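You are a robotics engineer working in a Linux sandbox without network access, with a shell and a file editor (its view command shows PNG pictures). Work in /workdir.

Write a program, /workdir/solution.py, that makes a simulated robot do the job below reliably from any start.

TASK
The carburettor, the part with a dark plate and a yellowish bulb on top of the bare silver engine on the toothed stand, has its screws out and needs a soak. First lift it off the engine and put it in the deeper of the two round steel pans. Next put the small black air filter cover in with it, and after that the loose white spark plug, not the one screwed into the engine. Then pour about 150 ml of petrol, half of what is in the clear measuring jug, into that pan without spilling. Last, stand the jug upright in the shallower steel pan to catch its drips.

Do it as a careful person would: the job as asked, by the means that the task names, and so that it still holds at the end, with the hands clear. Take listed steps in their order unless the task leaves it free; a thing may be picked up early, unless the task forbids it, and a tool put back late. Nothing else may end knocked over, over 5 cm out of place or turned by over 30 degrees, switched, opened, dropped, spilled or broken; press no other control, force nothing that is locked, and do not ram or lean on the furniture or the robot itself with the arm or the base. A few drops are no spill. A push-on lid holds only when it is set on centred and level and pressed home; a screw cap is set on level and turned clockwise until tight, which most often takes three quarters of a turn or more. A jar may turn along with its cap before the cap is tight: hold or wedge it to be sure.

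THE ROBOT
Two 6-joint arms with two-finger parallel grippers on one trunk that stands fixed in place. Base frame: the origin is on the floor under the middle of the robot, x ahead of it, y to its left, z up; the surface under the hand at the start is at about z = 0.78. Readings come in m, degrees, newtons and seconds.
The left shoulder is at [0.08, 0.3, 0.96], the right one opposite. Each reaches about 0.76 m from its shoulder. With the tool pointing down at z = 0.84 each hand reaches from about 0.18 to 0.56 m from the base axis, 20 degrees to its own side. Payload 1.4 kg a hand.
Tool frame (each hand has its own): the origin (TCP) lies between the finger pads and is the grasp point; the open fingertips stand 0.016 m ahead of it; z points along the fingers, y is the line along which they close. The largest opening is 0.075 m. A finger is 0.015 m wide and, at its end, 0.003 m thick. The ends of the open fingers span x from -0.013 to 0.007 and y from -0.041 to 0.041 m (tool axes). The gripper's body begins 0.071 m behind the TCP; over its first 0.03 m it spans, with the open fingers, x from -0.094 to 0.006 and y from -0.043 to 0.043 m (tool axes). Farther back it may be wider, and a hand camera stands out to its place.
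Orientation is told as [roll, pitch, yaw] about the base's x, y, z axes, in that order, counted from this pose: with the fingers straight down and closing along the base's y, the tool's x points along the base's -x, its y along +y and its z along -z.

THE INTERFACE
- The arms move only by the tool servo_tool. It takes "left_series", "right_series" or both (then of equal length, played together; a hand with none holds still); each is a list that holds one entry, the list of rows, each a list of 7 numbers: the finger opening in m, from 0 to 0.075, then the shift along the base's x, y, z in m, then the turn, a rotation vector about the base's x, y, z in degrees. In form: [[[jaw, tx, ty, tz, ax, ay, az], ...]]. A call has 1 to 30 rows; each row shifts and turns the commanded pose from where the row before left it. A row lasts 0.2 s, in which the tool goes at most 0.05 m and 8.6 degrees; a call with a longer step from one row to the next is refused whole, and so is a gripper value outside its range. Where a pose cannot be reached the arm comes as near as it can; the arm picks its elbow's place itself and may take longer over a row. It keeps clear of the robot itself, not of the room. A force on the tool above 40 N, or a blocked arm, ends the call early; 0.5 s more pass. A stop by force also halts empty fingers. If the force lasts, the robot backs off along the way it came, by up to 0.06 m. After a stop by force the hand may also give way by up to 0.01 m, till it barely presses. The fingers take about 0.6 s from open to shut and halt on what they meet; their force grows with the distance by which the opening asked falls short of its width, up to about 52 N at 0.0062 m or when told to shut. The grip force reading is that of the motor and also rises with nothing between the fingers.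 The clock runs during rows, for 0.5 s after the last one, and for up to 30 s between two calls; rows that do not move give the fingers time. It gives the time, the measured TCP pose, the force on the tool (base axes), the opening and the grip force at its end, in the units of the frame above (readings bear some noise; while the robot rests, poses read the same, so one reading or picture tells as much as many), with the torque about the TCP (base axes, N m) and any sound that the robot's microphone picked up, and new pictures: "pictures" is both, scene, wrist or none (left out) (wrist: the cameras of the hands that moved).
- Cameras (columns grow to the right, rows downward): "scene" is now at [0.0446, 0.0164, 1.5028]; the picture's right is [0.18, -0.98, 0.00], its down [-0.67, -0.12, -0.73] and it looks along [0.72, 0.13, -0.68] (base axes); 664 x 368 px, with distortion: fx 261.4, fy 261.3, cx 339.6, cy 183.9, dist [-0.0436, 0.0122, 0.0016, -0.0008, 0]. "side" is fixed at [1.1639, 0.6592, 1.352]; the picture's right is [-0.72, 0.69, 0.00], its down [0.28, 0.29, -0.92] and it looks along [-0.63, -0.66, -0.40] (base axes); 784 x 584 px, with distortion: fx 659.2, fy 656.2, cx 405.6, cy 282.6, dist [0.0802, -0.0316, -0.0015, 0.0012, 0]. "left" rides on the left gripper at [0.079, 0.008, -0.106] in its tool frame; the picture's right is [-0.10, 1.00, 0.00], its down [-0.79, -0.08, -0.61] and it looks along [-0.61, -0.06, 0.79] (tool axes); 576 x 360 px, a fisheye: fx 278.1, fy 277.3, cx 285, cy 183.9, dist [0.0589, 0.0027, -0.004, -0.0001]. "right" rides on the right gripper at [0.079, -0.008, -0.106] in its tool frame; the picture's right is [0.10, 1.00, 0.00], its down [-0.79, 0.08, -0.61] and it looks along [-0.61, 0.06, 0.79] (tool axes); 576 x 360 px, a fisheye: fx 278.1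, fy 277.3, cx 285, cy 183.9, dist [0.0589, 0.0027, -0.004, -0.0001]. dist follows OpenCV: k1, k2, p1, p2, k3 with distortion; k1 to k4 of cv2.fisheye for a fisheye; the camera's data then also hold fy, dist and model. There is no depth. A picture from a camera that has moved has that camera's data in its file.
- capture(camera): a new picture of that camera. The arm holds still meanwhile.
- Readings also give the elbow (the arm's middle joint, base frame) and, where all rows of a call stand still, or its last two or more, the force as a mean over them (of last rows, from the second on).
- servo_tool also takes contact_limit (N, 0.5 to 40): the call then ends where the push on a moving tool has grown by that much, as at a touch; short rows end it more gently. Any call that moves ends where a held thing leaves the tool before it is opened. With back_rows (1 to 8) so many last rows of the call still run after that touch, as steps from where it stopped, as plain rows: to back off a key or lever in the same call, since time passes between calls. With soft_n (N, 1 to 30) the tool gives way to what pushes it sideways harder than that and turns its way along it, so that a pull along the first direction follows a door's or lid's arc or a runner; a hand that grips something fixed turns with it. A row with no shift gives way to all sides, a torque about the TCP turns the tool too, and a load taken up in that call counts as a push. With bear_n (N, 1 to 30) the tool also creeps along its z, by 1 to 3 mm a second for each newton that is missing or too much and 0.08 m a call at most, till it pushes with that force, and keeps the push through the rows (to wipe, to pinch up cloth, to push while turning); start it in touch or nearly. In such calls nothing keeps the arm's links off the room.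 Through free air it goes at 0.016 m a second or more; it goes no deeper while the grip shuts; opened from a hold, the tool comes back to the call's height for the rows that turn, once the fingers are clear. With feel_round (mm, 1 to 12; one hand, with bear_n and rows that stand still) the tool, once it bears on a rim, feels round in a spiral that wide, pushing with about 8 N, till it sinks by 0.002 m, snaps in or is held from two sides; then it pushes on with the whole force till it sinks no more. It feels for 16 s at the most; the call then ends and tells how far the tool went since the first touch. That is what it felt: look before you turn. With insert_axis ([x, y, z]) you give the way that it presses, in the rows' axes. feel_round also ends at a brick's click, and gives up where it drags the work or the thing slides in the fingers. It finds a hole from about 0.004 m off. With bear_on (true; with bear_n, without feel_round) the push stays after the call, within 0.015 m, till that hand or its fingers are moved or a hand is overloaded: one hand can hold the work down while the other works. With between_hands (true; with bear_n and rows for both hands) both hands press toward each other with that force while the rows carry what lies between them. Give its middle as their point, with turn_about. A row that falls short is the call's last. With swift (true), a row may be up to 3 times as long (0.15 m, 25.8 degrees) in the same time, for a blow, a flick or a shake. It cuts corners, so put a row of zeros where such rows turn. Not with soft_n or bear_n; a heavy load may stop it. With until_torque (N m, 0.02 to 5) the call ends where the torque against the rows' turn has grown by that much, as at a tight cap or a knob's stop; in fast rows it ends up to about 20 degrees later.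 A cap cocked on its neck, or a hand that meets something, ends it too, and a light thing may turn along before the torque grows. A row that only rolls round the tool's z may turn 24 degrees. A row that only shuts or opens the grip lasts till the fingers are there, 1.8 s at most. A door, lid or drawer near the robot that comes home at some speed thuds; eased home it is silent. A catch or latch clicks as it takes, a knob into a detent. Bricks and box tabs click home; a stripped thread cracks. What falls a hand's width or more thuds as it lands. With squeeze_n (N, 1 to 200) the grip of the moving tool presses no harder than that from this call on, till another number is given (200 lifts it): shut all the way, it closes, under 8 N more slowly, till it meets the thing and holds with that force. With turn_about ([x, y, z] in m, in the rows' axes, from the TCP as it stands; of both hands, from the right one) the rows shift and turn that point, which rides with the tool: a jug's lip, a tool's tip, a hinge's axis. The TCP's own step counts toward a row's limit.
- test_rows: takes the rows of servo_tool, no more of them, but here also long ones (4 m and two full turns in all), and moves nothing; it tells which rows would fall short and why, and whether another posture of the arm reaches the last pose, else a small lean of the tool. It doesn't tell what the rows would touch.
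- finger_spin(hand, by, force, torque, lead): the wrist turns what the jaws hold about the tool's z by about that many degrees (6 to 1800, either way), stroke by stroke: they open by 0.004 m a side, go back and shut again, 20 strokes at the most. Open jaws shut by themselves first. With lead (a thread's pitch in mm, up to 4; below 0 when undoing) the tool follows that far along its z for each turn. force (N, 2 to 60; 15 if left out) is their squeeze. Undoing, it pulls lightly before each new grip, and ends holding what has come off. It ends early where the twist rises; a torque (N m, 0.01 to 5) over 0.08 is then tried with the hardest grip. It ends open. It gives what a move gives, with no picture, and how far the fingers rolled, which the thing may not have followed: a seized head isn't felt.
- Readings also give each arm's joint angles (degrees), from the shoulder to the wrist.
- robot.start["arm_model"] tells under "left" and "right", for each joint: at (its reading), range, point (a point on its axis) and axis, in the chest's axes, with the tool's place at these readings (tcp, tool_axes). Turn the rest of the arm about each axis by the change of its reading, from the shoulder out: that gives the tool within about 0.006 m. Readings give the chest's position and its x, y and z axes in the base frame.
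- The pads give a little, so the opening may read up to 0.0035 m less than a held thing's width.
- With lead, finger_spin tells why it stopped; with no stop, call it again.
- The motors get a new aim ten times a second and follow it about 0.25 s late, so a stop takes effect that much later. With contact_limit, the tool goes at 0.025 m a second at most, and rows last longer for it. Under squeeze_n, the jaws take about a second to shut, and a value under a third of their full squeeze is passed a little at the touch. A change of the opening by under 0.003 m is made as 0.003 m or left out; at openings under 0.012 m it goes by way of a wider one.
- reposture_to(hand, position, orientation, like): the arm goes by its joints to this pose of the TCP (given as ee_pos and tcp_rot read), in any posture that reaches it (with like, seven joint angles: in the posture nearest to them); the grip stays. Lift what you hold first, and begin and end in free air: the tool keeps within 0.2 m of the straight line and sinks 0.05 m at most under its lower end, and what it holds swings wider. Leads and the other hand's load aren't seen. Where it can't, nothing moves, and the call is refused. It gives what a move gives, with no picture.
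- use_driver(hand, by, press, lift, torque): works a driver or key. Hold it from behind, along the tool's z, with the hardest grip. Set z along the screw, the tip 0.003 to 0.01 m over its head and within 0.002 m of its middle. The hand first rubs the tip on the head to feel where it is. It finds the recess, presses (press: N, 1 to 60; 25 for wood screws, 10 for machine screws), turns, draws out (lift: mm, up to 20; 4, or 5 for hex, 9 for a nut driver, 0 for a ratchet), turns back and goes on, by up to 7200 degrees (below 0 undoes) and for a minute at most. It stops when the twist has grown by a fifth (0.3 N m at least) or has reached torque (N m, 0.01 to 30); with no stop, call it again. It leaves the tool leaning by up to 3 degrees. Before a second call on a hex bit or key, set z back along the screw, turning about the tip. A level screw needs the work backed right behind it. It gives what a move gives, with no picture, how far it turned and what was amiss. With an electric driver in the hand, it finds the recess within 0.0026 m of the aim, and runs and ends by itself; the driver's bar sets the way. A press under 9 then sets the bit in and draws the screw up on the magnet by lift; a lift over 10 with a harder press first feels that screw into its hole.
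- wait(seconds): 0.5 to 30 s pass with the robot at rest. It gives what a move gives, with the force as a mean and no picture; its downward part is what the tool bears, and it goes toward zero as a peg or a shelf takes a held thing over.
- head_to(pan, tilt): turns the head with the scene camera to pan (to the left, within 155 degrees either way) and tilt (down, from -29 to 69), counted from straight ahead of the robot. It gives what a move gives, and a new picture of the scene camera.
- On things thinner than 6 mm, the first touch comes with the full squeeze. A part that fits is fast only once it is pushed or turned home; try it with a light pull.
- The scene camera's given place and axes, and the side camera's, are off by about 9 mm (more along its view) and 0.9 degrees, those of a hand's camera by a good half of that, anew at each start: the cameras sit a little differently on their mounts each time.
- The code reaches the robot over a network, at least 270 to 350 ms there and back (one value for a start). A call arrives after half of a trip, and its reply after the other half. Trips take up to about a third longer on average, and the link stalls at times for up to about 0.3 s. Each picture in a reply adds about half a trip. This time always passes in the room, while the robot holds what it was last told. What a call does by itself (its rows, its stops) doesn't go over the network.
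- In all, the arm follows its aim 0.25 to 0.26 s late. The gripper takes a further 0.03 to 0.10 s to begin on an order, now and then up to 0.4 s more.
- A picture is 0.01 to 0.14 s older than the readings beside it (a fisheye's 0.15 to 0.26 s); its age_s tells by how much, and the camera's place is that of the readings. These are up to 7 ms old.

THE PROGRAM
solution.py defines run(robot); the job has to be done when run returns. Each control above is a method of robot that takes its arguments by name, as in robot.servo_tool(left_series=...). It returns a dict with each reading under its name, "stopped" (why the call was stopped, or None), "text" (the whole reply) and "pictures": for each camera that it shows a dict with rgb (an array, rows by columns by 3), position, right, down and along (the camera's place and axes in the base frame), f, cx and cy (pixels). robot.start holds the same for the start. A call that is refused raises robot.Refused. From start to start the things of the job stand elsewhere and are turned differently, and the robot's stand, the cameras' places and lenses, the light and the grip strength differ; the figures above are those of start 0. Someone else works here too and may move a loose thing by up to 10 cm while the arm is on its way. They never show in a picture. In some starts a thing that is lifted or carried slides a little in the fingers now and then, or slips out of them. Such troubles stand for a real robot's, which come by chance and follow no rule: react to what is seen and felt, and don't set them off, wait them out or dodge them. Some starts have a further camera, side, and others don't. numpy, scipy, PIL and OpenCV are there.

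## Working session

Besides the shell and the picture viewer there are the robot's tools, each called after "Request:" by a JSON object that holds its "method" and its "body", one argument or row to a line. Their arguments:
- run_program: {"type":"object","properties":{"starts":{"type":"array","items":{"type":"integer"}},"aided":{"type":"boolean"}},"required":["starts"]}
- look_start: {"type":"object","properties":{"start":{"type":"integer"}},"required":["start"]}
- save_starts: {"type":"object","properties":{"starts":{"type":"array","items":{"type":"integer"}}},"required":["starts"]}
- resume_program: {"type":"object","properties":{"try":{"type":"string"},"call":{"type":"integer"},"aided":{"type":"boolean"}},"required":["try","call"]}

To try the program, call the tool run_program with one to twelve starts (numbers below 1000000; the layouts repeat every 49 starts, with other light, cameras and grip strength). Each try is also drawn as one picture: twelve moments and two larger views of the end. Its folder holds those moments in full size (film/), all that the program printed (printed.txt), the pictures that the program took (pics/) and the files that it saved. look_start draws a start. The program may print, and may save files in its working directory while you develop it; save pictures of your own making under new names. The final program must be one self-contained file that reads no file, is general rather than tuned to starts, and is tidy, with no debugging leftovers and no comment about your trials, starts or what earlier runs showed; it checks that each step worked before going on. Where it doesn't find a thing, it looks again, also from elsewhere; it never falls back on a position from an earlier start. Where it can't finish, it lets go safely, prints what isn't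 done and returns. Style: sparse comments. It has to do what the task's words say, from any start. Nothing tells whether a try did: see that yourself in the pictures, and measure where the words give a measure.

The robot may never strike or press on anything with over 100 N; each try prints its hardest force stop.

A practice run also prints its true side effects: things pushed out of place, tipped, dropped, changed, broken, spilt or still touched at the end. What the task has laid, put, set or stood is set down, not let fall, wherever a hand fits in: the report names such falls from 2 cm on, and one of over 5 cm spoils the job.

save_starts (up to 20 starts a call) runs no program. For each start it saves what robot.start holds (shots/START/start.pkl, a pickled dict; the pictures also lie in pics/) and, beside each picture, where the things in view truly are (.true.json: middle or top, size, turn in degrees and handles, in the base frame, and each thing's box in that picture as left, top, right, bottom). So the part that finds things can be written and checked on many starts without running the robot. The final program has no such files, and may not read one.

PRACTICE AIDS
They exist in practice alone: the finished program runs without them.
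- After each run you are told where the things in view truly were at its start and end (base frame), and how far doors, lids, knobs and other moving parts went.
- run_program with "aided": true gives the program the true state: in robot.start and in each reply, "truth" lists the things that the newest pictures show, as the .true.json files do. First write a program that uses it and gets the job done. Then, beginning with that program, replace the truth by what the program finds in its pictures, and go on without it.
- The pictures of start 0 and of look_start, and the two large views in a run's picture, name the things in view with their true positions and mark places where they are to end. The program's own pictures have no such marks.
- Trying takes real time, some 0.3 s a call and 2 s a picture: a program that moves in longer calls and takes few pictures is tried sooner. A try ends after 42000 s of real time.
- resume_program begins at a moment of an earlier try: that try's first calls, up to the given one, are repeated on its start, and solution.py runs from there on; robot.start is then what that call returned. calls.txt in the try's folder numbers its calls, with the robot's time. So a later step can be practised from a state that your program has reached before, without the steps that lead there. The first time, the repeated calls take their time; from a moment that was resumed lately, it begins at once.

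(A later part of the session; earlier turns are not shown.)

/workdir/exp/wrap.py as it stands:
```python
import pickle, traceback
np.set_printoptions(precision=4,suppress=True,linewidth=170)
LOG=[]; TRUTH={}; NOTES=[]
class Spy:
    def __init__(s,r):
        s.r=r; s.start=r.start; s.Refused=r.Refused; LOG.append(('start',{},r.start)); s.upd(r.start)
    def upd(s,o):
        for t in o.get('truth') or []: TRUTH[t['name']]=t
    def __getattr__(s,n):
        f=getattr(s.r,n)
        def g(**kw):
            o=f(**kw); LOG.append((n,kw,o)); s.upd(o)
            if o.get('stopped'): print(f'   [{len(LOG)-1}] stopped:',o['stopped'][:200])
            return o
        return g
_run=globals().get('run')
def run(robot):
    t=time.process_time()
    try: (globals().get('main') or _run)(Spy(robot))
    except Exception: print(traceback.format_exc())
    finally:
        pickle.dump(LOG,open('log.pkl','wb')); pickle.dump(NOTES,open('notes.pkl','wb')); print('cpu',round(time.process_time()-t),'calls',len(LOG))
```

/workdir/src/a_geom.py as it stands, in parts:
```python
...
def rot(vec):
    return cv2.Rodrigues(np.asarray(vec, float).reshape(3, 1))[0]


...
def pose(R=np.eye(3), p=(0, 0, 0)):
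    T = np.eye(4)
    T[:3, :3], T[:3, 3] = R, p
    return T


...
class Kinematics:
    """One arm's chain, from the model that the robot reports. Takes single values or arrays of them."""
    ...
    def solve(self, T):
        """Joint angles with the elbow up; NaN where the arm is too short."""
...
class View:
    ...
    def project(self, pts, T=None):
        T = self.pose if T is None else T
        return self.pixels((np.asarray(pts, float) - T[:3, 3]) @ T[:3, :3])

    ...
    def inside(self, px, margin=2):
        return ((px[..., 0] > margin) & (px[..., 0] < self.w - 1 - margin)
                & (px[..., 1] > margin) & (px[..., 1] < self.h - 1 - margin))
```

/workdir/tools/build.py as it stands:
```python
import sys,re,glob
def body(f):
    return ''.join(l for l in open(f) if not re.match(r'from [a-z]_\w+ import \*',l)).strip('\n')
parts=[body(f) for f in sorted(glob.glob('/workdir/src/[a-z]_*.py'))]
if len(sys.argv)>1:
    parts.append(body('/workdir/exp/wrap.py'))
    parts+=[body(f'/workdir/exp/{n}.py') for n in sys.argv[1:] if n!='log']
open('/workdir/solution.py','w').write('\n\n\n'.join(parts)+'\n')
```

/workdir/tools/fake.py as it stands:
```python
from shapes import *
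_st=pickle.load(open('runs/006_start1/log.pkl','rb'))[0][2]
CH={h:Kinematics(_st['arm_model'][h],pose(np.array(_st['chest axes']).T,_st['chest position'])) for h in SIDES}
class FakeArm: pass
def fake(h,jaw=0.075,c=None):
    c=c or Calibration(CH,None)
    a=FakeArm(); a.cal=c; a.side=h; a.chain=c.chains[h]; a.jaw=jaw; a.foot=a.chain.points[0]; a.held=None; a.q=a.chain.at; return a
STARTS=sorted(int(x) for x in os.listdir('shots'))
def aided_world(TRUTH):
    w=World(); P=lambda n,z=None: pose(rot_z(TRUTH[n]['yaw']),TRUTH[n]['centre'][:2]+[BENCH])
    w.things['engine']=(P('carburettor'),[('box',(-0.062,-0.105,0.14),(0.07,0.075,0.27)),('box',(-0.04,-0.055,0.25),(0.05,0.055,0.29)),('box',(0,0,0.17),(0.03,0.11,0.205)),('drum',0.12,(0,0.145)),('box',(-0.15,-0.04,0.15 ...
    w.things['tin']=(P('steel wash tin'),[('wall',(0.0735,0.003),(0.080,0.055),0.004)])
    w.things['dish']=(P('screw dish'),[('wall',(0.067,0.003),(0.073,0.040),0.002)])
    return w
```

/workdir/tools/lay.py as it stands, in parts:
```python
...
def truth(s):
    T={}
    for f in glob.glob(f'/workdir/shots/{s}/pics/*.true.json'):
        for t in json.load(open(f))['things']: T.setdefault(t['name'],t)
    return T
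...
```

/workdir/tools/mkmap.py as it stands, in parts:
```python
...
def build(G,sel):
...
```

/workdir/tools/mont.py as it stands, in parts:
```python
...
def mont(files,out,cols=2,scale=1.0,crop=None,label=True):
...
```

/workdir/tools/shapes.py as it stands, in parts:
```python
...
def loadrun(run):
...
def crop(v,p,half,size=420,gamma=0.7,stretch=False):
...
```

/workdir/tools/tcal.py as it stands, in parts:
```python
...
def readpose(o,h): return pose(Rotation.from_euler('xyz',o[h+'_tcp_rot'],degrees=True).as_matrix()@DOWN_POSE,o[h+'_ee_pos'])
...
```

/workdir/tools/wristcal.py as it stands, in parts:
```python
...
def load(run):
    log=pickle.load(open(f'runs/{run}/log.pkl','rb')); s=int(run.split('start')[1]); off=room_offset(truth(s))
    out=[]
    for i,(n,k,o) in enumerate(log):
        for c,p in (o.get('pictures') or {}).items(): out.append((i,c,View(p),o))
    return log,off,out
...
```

View /workdir/v/a.png

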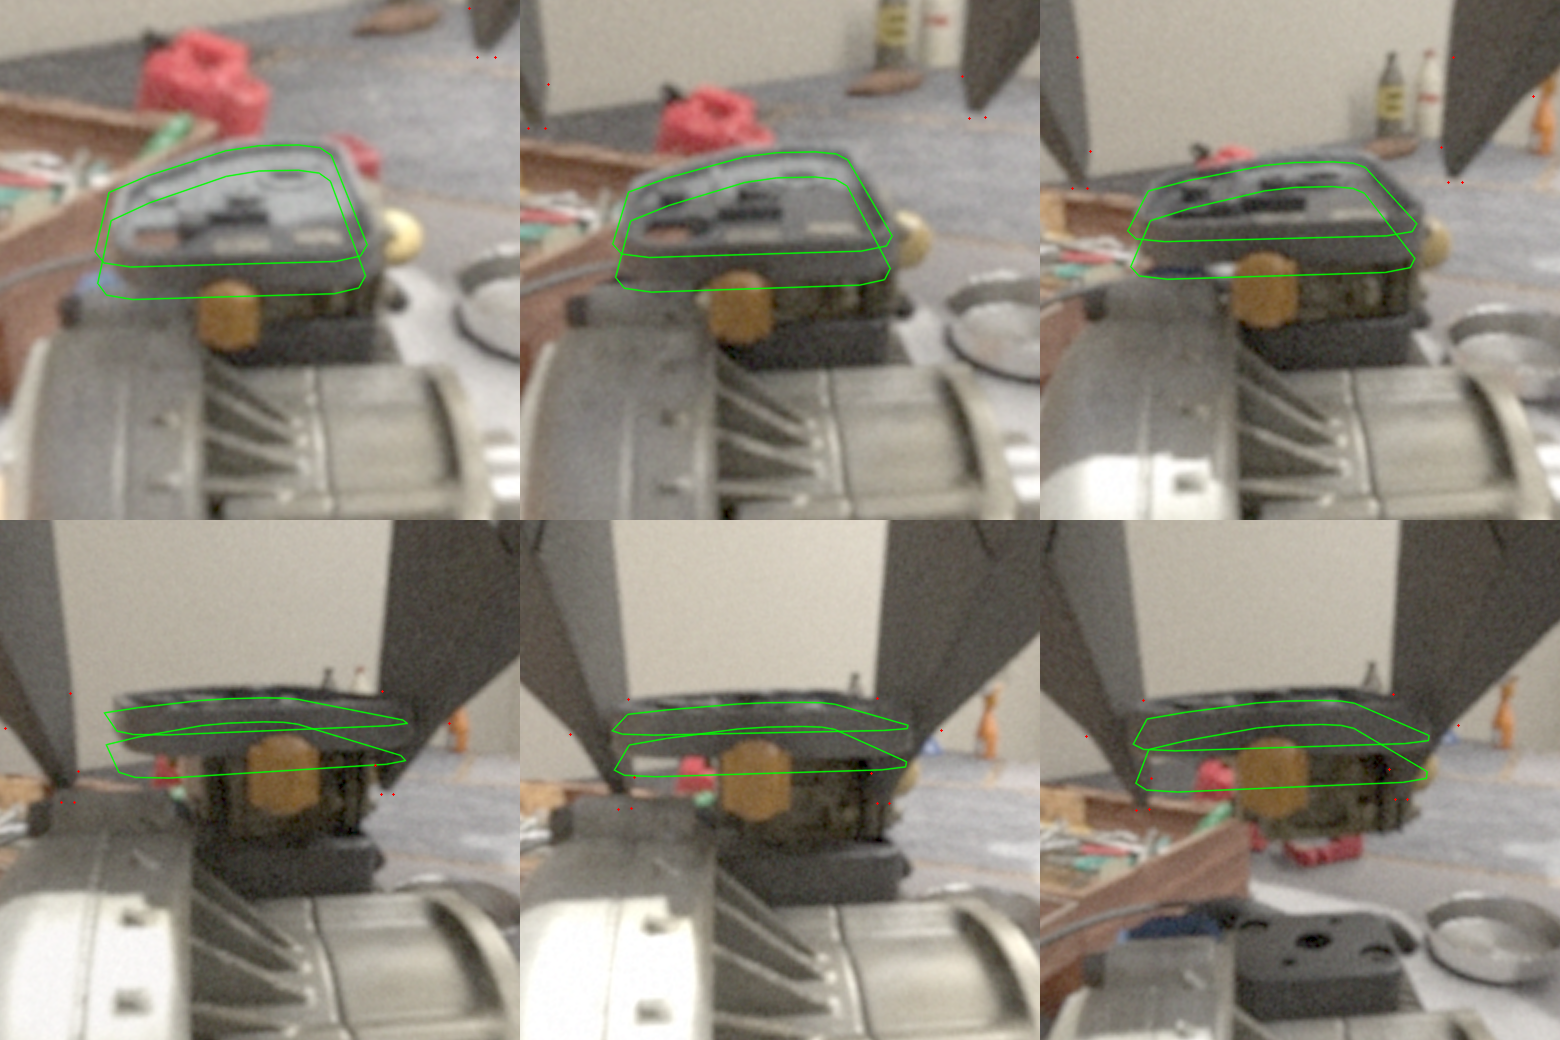

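```bash
cd /workdir && ls runs/007_start30/film; python3 - <<'E'
import pickle
log=pickle.load(open('runs/007_start30/log.pkl','rb'))
for i in (60,61,63,65,66): 
    print(i,log[i][2]['text'][:200].replace('\n',' | '),'...',[ (t['centre'],t['yaw'],t['tilt']) for t in log[i][2].get('truth',[]) if t['name']=='carburettor'])
    print([l for l in log[i][2]['text'].split('\n') if 'sound' in l or 'heard' in l or 'grip' in l][:3])
E
```

```text
00_0s.png
01_15s.png
02_31s.png
03_44s.png
04_65s.png
05_81s.png
06_107s.png
07_128s.png
08_153s.png
09_163s.png
10_199s.png
11_208s.png
60 time: 145.8 | left_ee_pos: [0.504, 0.1869, 1.0561] | left_tcp_rot: [-1.9, -43.1, -32.2] | left_contact_force: [-5.9, 0.7, 0.1] | left_mean force: [-2.76, 0.39, -0.19] | left_ft_torque: [-0.07, -0.04, -0.02] | lef ... [([0.517, 0.171, 1.05], -121.0, 0)]
['left_grip_force: 25.1', 'right_grip_force: 0.2']
61 time: 147.1 | left_ee_pos: [0.504, 0.1869, 1.0561] | left_tcp_rot: [-1.9, -43.1, -32.2] | left_contact_force: [-3.5, 2.0, -0.2] | left_mean force: [-4.25, 0.69, -0.17] | left_ft_torque: [-0.1, 0.06, -0.01] | left ... [([0.518, 0.171, 1.05], -121.0, 0)]
['left_grip_force: 23.7', 'right_grip_force: 0.1']
63 time: 150.5 | left_ee_pos: [0.4993, 0.1894, 1.095] | left_tcp_rot: [-2.8, -41.0, -31.4] | left_contact_force: [-6.4, 0.9, -7.3] | left_ft_torque: [0.01, -0.03, -0.02] | left_width: 0.0592 | left_grip_force: 22.7 |  ... [([0.512, 0.173, 1.087], -121.0, 2)]
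['left_grip_force: 22.7', 'right_grip_force: 0.0']
65 time: 153.2 | left_ee_pos: [0.4915, 0.1229, 1.1135] | left_tcp_rot: [1.9, -48.1, -41.5] | left_contact_force: [-7.5, 2.0, -6.0] | left_ft_torque: [0.0, -0.11, -0.04] | left_width: 0.0468 | left_grip_force: 0.0 | le ... [([0.342, -0.088, 0.802], -148.0, 0)]
['left_grip_force: 0.0', 'right_grip_force: 0.0']
66 time: 159.4 | left_ee_pos: [0.4039, -0.0455, 0.9334] | left_tcp_rot: [-1.6, -44.7, -46.1] | left_contact_force: [0.5, 0.6, 2.1] | left_ft_torque: [0.04, 0.06, -0.06] | left_width: 0.0 | left_grip_force: 11.6 | left ... [([0.342, -0.088, 0.802], -148.0, 0)]
['left_grip_force: 11.6', 'right_grip_force: 0.1']
```

View /workdir/runs/007_start30/film.png

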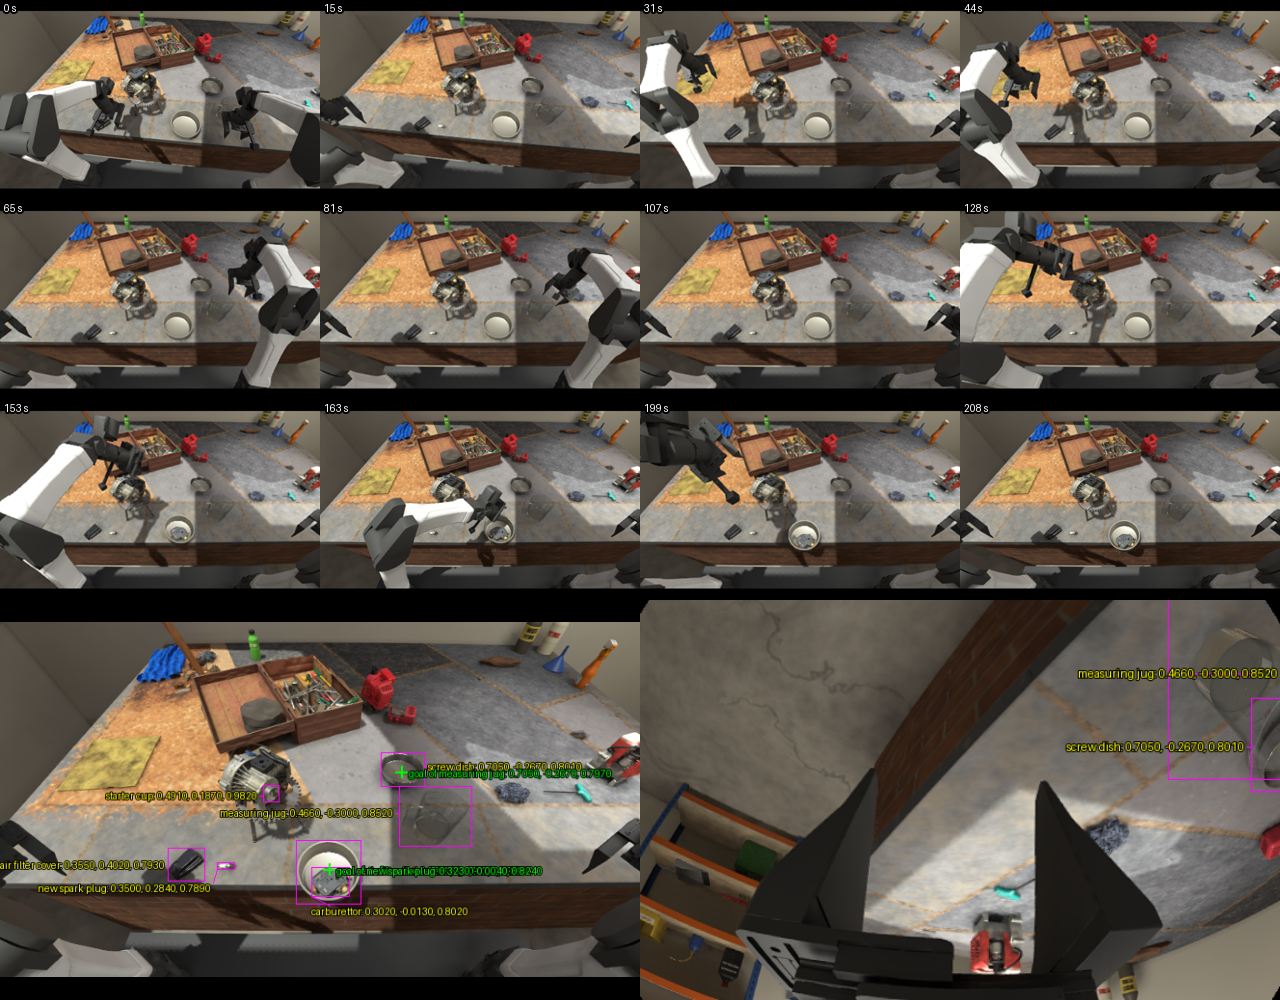

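```bash
cd /workdir && python3 - <<'E'
import pickle
log=pickle.load(open('runs/007_start30/log.pkl','rb'))
rows=log[65][1]['left_series'][0]
open('solution.py','w').write(f'''
import os
rows={[[round(x,5) for x in r] for r in rows]!r}
def T(o): return [(t['centre'],t['yaw'],t['tilt']) for t in o.get('truth',[]) if t['name']=='carburettor']
def run(robot):
    print(os.getcwd(), os.path.exists('/workdir/map.pkl'), 'arm_model' in robot.start)
    o=robot.servo_tool(left_series=[[[0]*7]*3],squeeze_n=200); print(o['left_width'],o['left_grip_force'],T(o))
    for i in range(0,18,3):
        o=robot.servo_tool(left_series=[rows[i:i+3]]); print(o['time'],o['stopped'],o['left_ee_pos'],o['left_width'],o['left_grip_force'],T(o))
        if o['stopped']: break
''')
E
```

```text
(no output)
```

Request:
{"method": "resume_program", "body": {
  "try": "007_start30",
  "call": 64,
  "aided": true
}}

```text
start 30: the program ran to its end; ended at 156 s after 3 calls; force stops 0; side effects: none; picture: runs/008_start30/film.png
truly, at the start (base frame, m): carburettor middle [0.512, 0.174, 1.049], turned -125.0 degrees; steel wash tin middle [0.384, -0.079, 0.809], turned -83.0 degrees; air filter cover middle [0.355, 0.402, 0.793], turned -128.0 degrees; new spark plug middle [0.35, 0.284, 0.789], turned -90.0 degrees; measuring jug middle [0.466, -0.3, 0.852], turned 89.0 degrees; screw dish middle [0.705, -0.267, 0.801], turned 33.0 degrees; starter cup middle [0.491, 0.187, 0.982], turned to 0.0 degrees (shut 0.0, open 360.0); sprocket engine stand middle [0.507, 0.165, 0.85], turned -90.0 degrees; bare engine middle [0.506, 0.18, 0.985], turned -125.0 degrees; choke lever middle [0.483, 0.198, 1.059], turned to 0.0 degrees (shut 0.0, open 40.0); intake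 block middle [0.517, 0.159, 1.021], turned -125.0 degrees; primer bulb middle [0.499, 0.133, 1.046], slid to -0.0 (shut 0.0, open 0.006); stop switch wire middle [0.589, 0.237, 0.992]; throttle lever middle [0.531, 0.138, 1.046], turned to -0.0 degrees (shut 0.0, open 60.0); spark plug middle [0.571, 0.113, 0.97], turned -125.0 degrees
truly, at the end (base frame, m): carburettor middle [0.452, 0.167, 0.807], turned -57.0 degrees; steel wash tin middle [0.384, -0.079, 0.809], turned -83.0 degrees; air filter cover middle [0.355, 0.402, 0.793], turned -128.0 degrees; new spark plug middle [0.35, 0.284, 0.789], turned -90.0 degrees; measuring jug middle [0.466, -0.3, 0.852], turned 89.0 degrees; screw dish middle [0.705, -0.267, 0.801], turned 33.0 degrees; intake block middle [0.517, 0.159, 1.021], turned -124.0 degrees; starter cup middle [0.491, 0.187, 0.982], turned to 0.0 degrees (shut 0.0, open 360.0); bare engine middle [0.506, 0.18, 0.985], turned -125.0 degrees; spark plug middle [0.571, 0.113, 0.97], turned -125.0 degrees; stop switch wire middle [0.59, 0.237, 0.992]; sprocket engine stand middle [0.507, 0.165, 0.85], turned -90.0 degrees; primer bulb middle [0.463, 0.126, 0.8], slid to -0.0 (shut 0.0, open 0.006); throttle lever middle [0.431, 0.132, 0.803], turned to -0.0 degrees (shut 0.0, open 60.0); choke lever middle [0.481, 0.191, 0.802], turned to 0.6 degrees (shut 0.0, open 40.0)
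truly, parts that move: starter cup turns from 0 (shut) to 360 (open) degrees: 0 at the start, 0 to 0 on the way, 0 at the end; choke lever turns from 0 (shut) to 40 (open) degrees: 0 at the start, 0 to 0.6 on the way, 0.6 at the end; primer bulb slides from 0 (shut) to 6 (open) mm: -0 at the start, -0 to 0.3 on the way, -0 at the end; throttle lever turns from 0 (shut) to 60 (open) degrees: -0 at the start, -0 to -0 on the way, -0 at the end; toolbox hasp turns from 186 (shut) to 0 (open) degrees: -0 at the start, -0 to -0 on the way, -0 at the end
/workdir/runs/008_start30 True True
0.059 52.6 [([0.512, 0.173, 1.087], -121.0, 2)]
153.8 None [0.4965, 0.155, 1.0948] 0.059 52.6 [([0.509, 0.139, 1.087], -125.0, 1)]
155.7 stopped in row 3 (left hand): the held thing left the tool; the commanded pose is now the measured one [0.491, 0.119, 1.115] 0.0 34.6 [([0.466, 0.138, 0.821], -49.0, 123)]
```

```bash
cd /workdir
cat > tools/g2.py <<'E'
from shapes import *
c,S=loadrun('007_start30')
ims=[]
for v in [v for v in S if v.name in('carb in','carb held')]:
    t=v.truth['carburettor']; p=np.array(t['centre'])
    if v.inside(v.project(p),20): ims.append(crop(v,p,0.085,size=400,gamma=0.7)[0])
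c,S=loadrun('006_start30')
for v in [v for v in S if v.name=='carburettor'][:8]: ims.append(crop(v,np.array(v.truth['carburettor']['centre']),0.075,size=400,gamma=0.6)[0])
mont(ims[:12],'v/a.png',4)
E
python3 tools/g2.py; python3 -c "
import cv2; im=cv2.imread('runs/008_start30/film.png'); cv2.imwrite('v/b.png',im[600:])"
```

```text
(no output)
```

View /workdir/v/a.png

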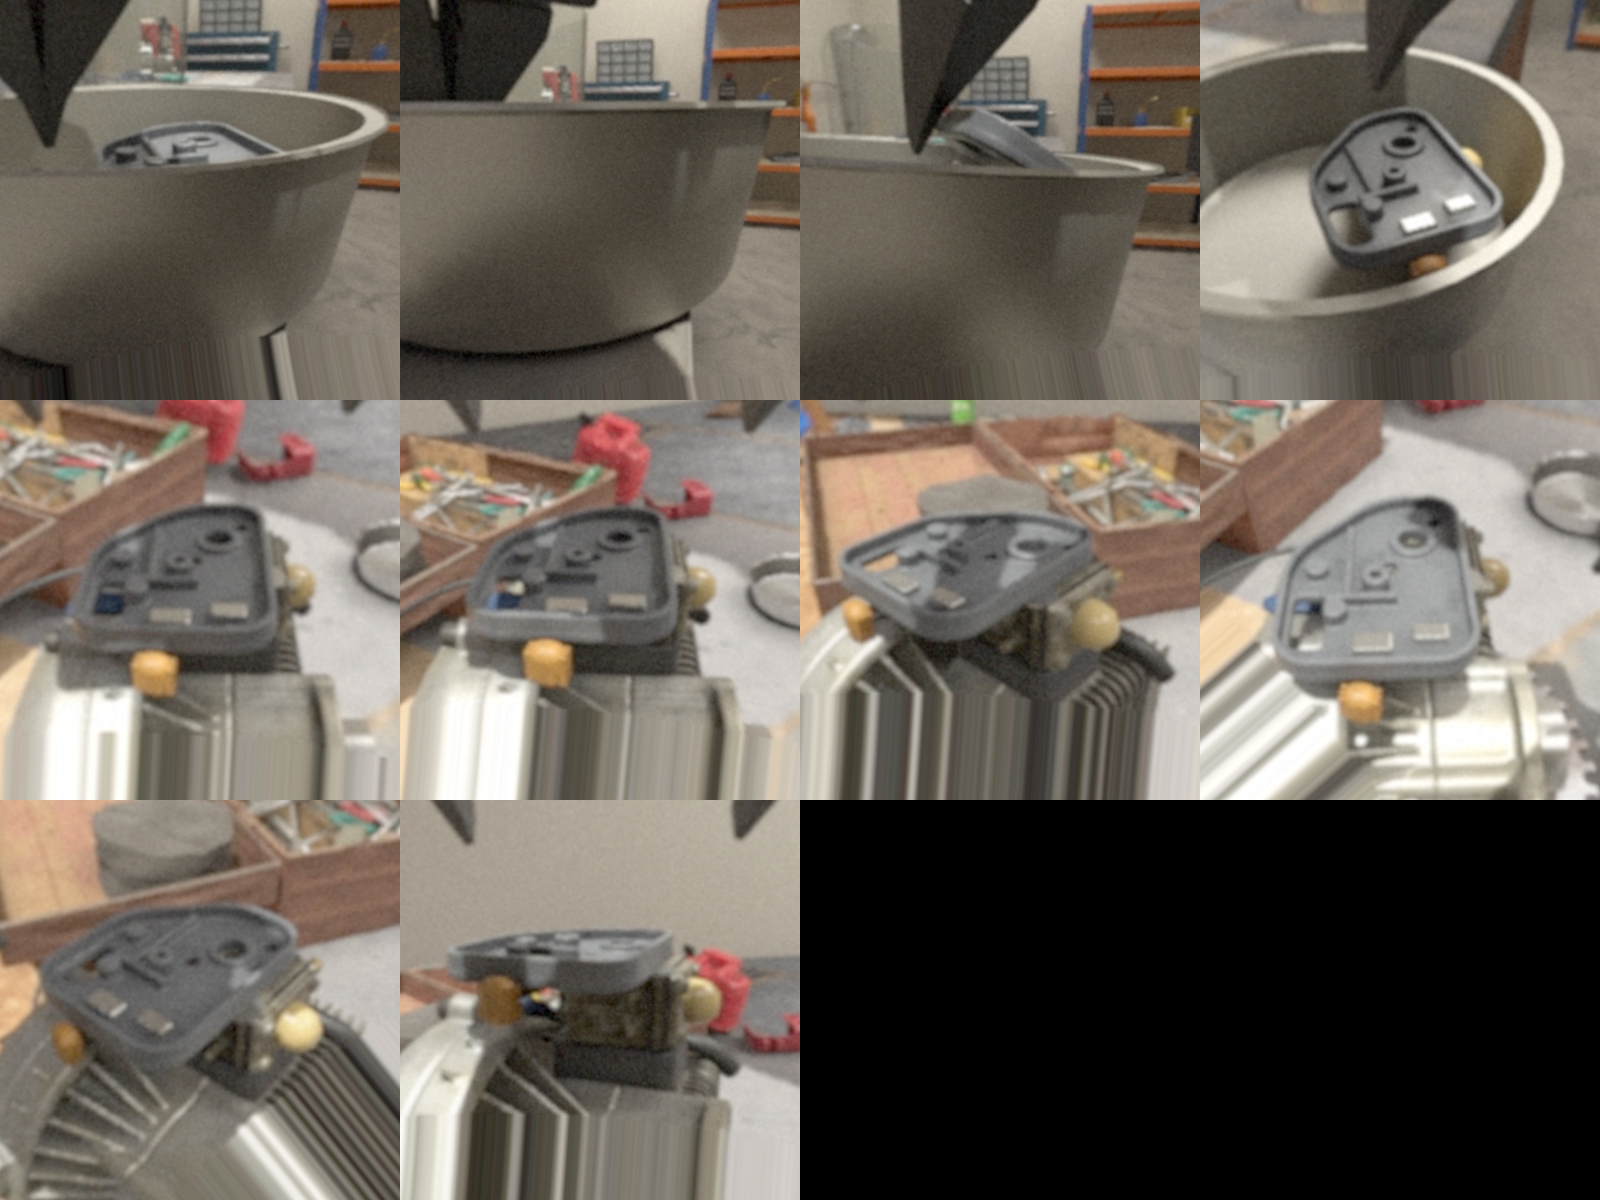

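View /workdir/v/b.png

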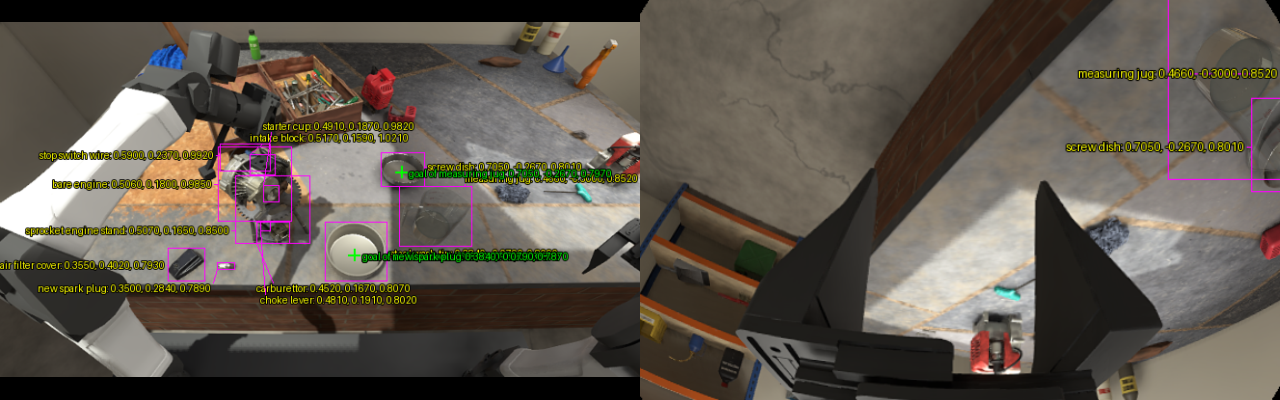

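```bash
cd /workdir && cat > tools/h1.py <<'E'
from fake import *
log=pickle.load(open('runs/007_start30/log.pkl','rb')); h='left'; ch=CH[h]
cmd=readpose(log[0][2],h); qc0=ch.solve(cmd); qm0=np.radians(log[0][2][h+'_joint angles'])[Kinematics.JOINTS]
for i,(n,k,o) in enumerate(log[:65]):
    if n!='servo_tool' or h+'_series' not in k: continue
    for r in k[h+'_series'][0]: cmd=pose(rot(np.radians(r[4:]))@cmd[:3,:3],cmd[:3,3]+r[1:4])
    qc=ch.solve(cmd); qm=np.radians(o[h+'_joint angles'])[Kinematics.JOINTS]
    if i>8: print(f'{i:3d}',' | '.join(f'{a:6.1f}{b:6.1f}{c:5.1f}' for a,b,c in zip(np.degrees(qc-qc0),np.degrees(qm-qm0),np.degrees(qm-qc))))
    qc0,qm0=qc,qm
E
python3 tools/h1.py
```

```text
 10    7.7   7.2 -0.2 |    2.8   2.7 -0.7 |  -18.3 -17.8  1.2 |    1.0   0.6 -0.5 |   -4.9  -4.3  0.4 |   63.3  62.5 -0.4
 12  -15.2 -14.6  0.4 |  -21.2 -20.2  0.3 |   39.2  38.4  0.4 |   -0.8  -0.9 -0.6 |   -5.9  -5.8  0.5 |   30.7  30.7 -0.3
 14   -5.3  -5.5  0.2 |   20.6  19.5 -0.8 |  -20.4 -20.1  0.7 |    4.8   5.2 -0.1 |    5.2   4.4 -0.3 |  -80.4 -79.8  0.3
 16   24.4  24.0 -0.3 |  -17.2 -15.8  0.6 |   11.2  10.6  0.1 |   -3.8  -3.4  0.3 |   10.3  10.0 -0.7 |   29.5  28.8 -0.4
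 18  -15.2 -14.7  0.2 |   -2.5  -2.7  0.4 |   13.9  14.1  0.3 |  -15.8 -15.9  0.1 |  -12.7 -11.8  0.2 |   43.3  43.3 -0.4
 20   17.1  16.5 -0.3 |  -25.9 -25.6  0.7 |   32.1  31.3 -0.5 |  -22.1 -21.6  0.6 |    3.0   2.4 -0.4 |  -31.5 -30.8  0.3
 22  -41.9 -41.2  0.3 |    1.3   0.1 -0.4 |  -17.5 -16.3  0.7 |   41.0  40.2 -0.3 |    1.5   1.7 -0.2 |    1.8   1.6  0.0
 42    0.0   0.1  0.4 |    0.0   0.0 -0.4 |    0.0   0.0  0.7 |    0.0   0.0 -0.3 |    0.0   0.0 -0.2 |    0.0   0.0  0.0
 43   61.3  61.0  0.1 |    8.1   8.4 -0.1 |  -23.8 -24.4  0.1 |  -13.2 -12.6  0.4 |  -21.5 -20.8  0.4 |  -22.9 -22.4  0.5
 45    2.1   2.0  0.0 |    2.2   1.9 -0.4 |    3.2   2.8 -0.3 |   -6.2  -6.0  0.6 |    0.8   0.1 -0.2 |    1.0   0.3 -0.2
 46    0.0   0.2  0.2 |    0.2   0.4 -0.2 |    0.4   0.7 -0.1 |   -0.1  -0.6  0.1 |    0.5   0.7  0.0 |    0.5   0.5 -0.2
 47   -0.2  -0.1  0.2 |   -0.1   0.0 -0.1 |   -0.2   0.0  0.2 |    0.3   0.1 -0.1 |   -0.0  -0.1 -0.0 |    0.1  -0.1 -0.4
 48   -0.0   0.0  0.3 |   -0.1   0.0  0.0 |   -0.2   0.2  0.5 |    0.2  -0.2 -0.5 |   -0.1   0.1  0.1 |    0.2   0.3 -0.3
 49   -0.1  -0.2  0.1 |   -0.1   0.0  0.1 |   -0.5  -0.4  0.6 |    0.5   0.5 -0.5 |   -0.1  -0.4 -0.2 |   -0.1   0.0 -0.1
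 51    2.1   1.9 -0.1 |    2.7   2.1 -0.5 |    2.8   2.0 -0.2 |   -6.1  -5.3  0.3 |    1.7   1.6 -0.2 |    1.5   1.4 -0.2
 52    0.2   0.2 -0.1 |    0.5   0.2 -0.8 |    0.6   1.3  0.5 |   -0.7  -1.5 -0.4 |    0.1   0.0 -0.3 |    0.0   0.2 -0.0
 54    1.8   1.6 -0.2 |    4.1   3.4 -1.5 |    0.8   0.2 -0.1 |   -4.8  -4.1  0.2 |    1.1   0.8 -0.6 |    1.3   0.9 -0.4
 55    0.0   0.2 -0.1 |    0.6   0.8 -1.2 |    0.6   0.5 -0.2 |   -0.7  -1.1 -0.2 |    0.3   0.4 -0.5 |    0.2   0.6 -0.0
 56   -0.1   0.0  0.0 |   -0.3   0.0 -0.9 |    0.3   0.3 -0.2 |    0.2   0.0 -0.4 |   -0.0   0.1 -0.4 |   -0.2   0.0  0.2
 57   -0.1  -0.1  0.0 |   -0.3   0.0 -0.6 |   -0.0   0.0 -0.2 |    0.3   0.1 -0.5 |   -0.0  -0.1 -0.4 |   -0.2   0.0  0.5
 58   -0.1   0.1  0.2 |   -0.3   0.1 -0.2 |    0.0   0.0 -0.2 |    0.2   0.7  0.0 |   -0.1   0.1 -0.2 |   -0.3  -0.7  0.0
 60    0.0  -0.1  0.1 |    0.0   0.0 -0.2 |    0.0   0.0 -0.2 |    0.0   0.1  0.1 |    0.0   0.0 -0.2 |    0.0   0.0  0.0
 63    0.0  -0.1 -0.0 |    4.1   4.0 -0.3 |  -17.3 -15.7  1.4 |   13.3  13.7  0.6 |    0.0   0.3  0.1 |    0.0   0.0  0.0
```

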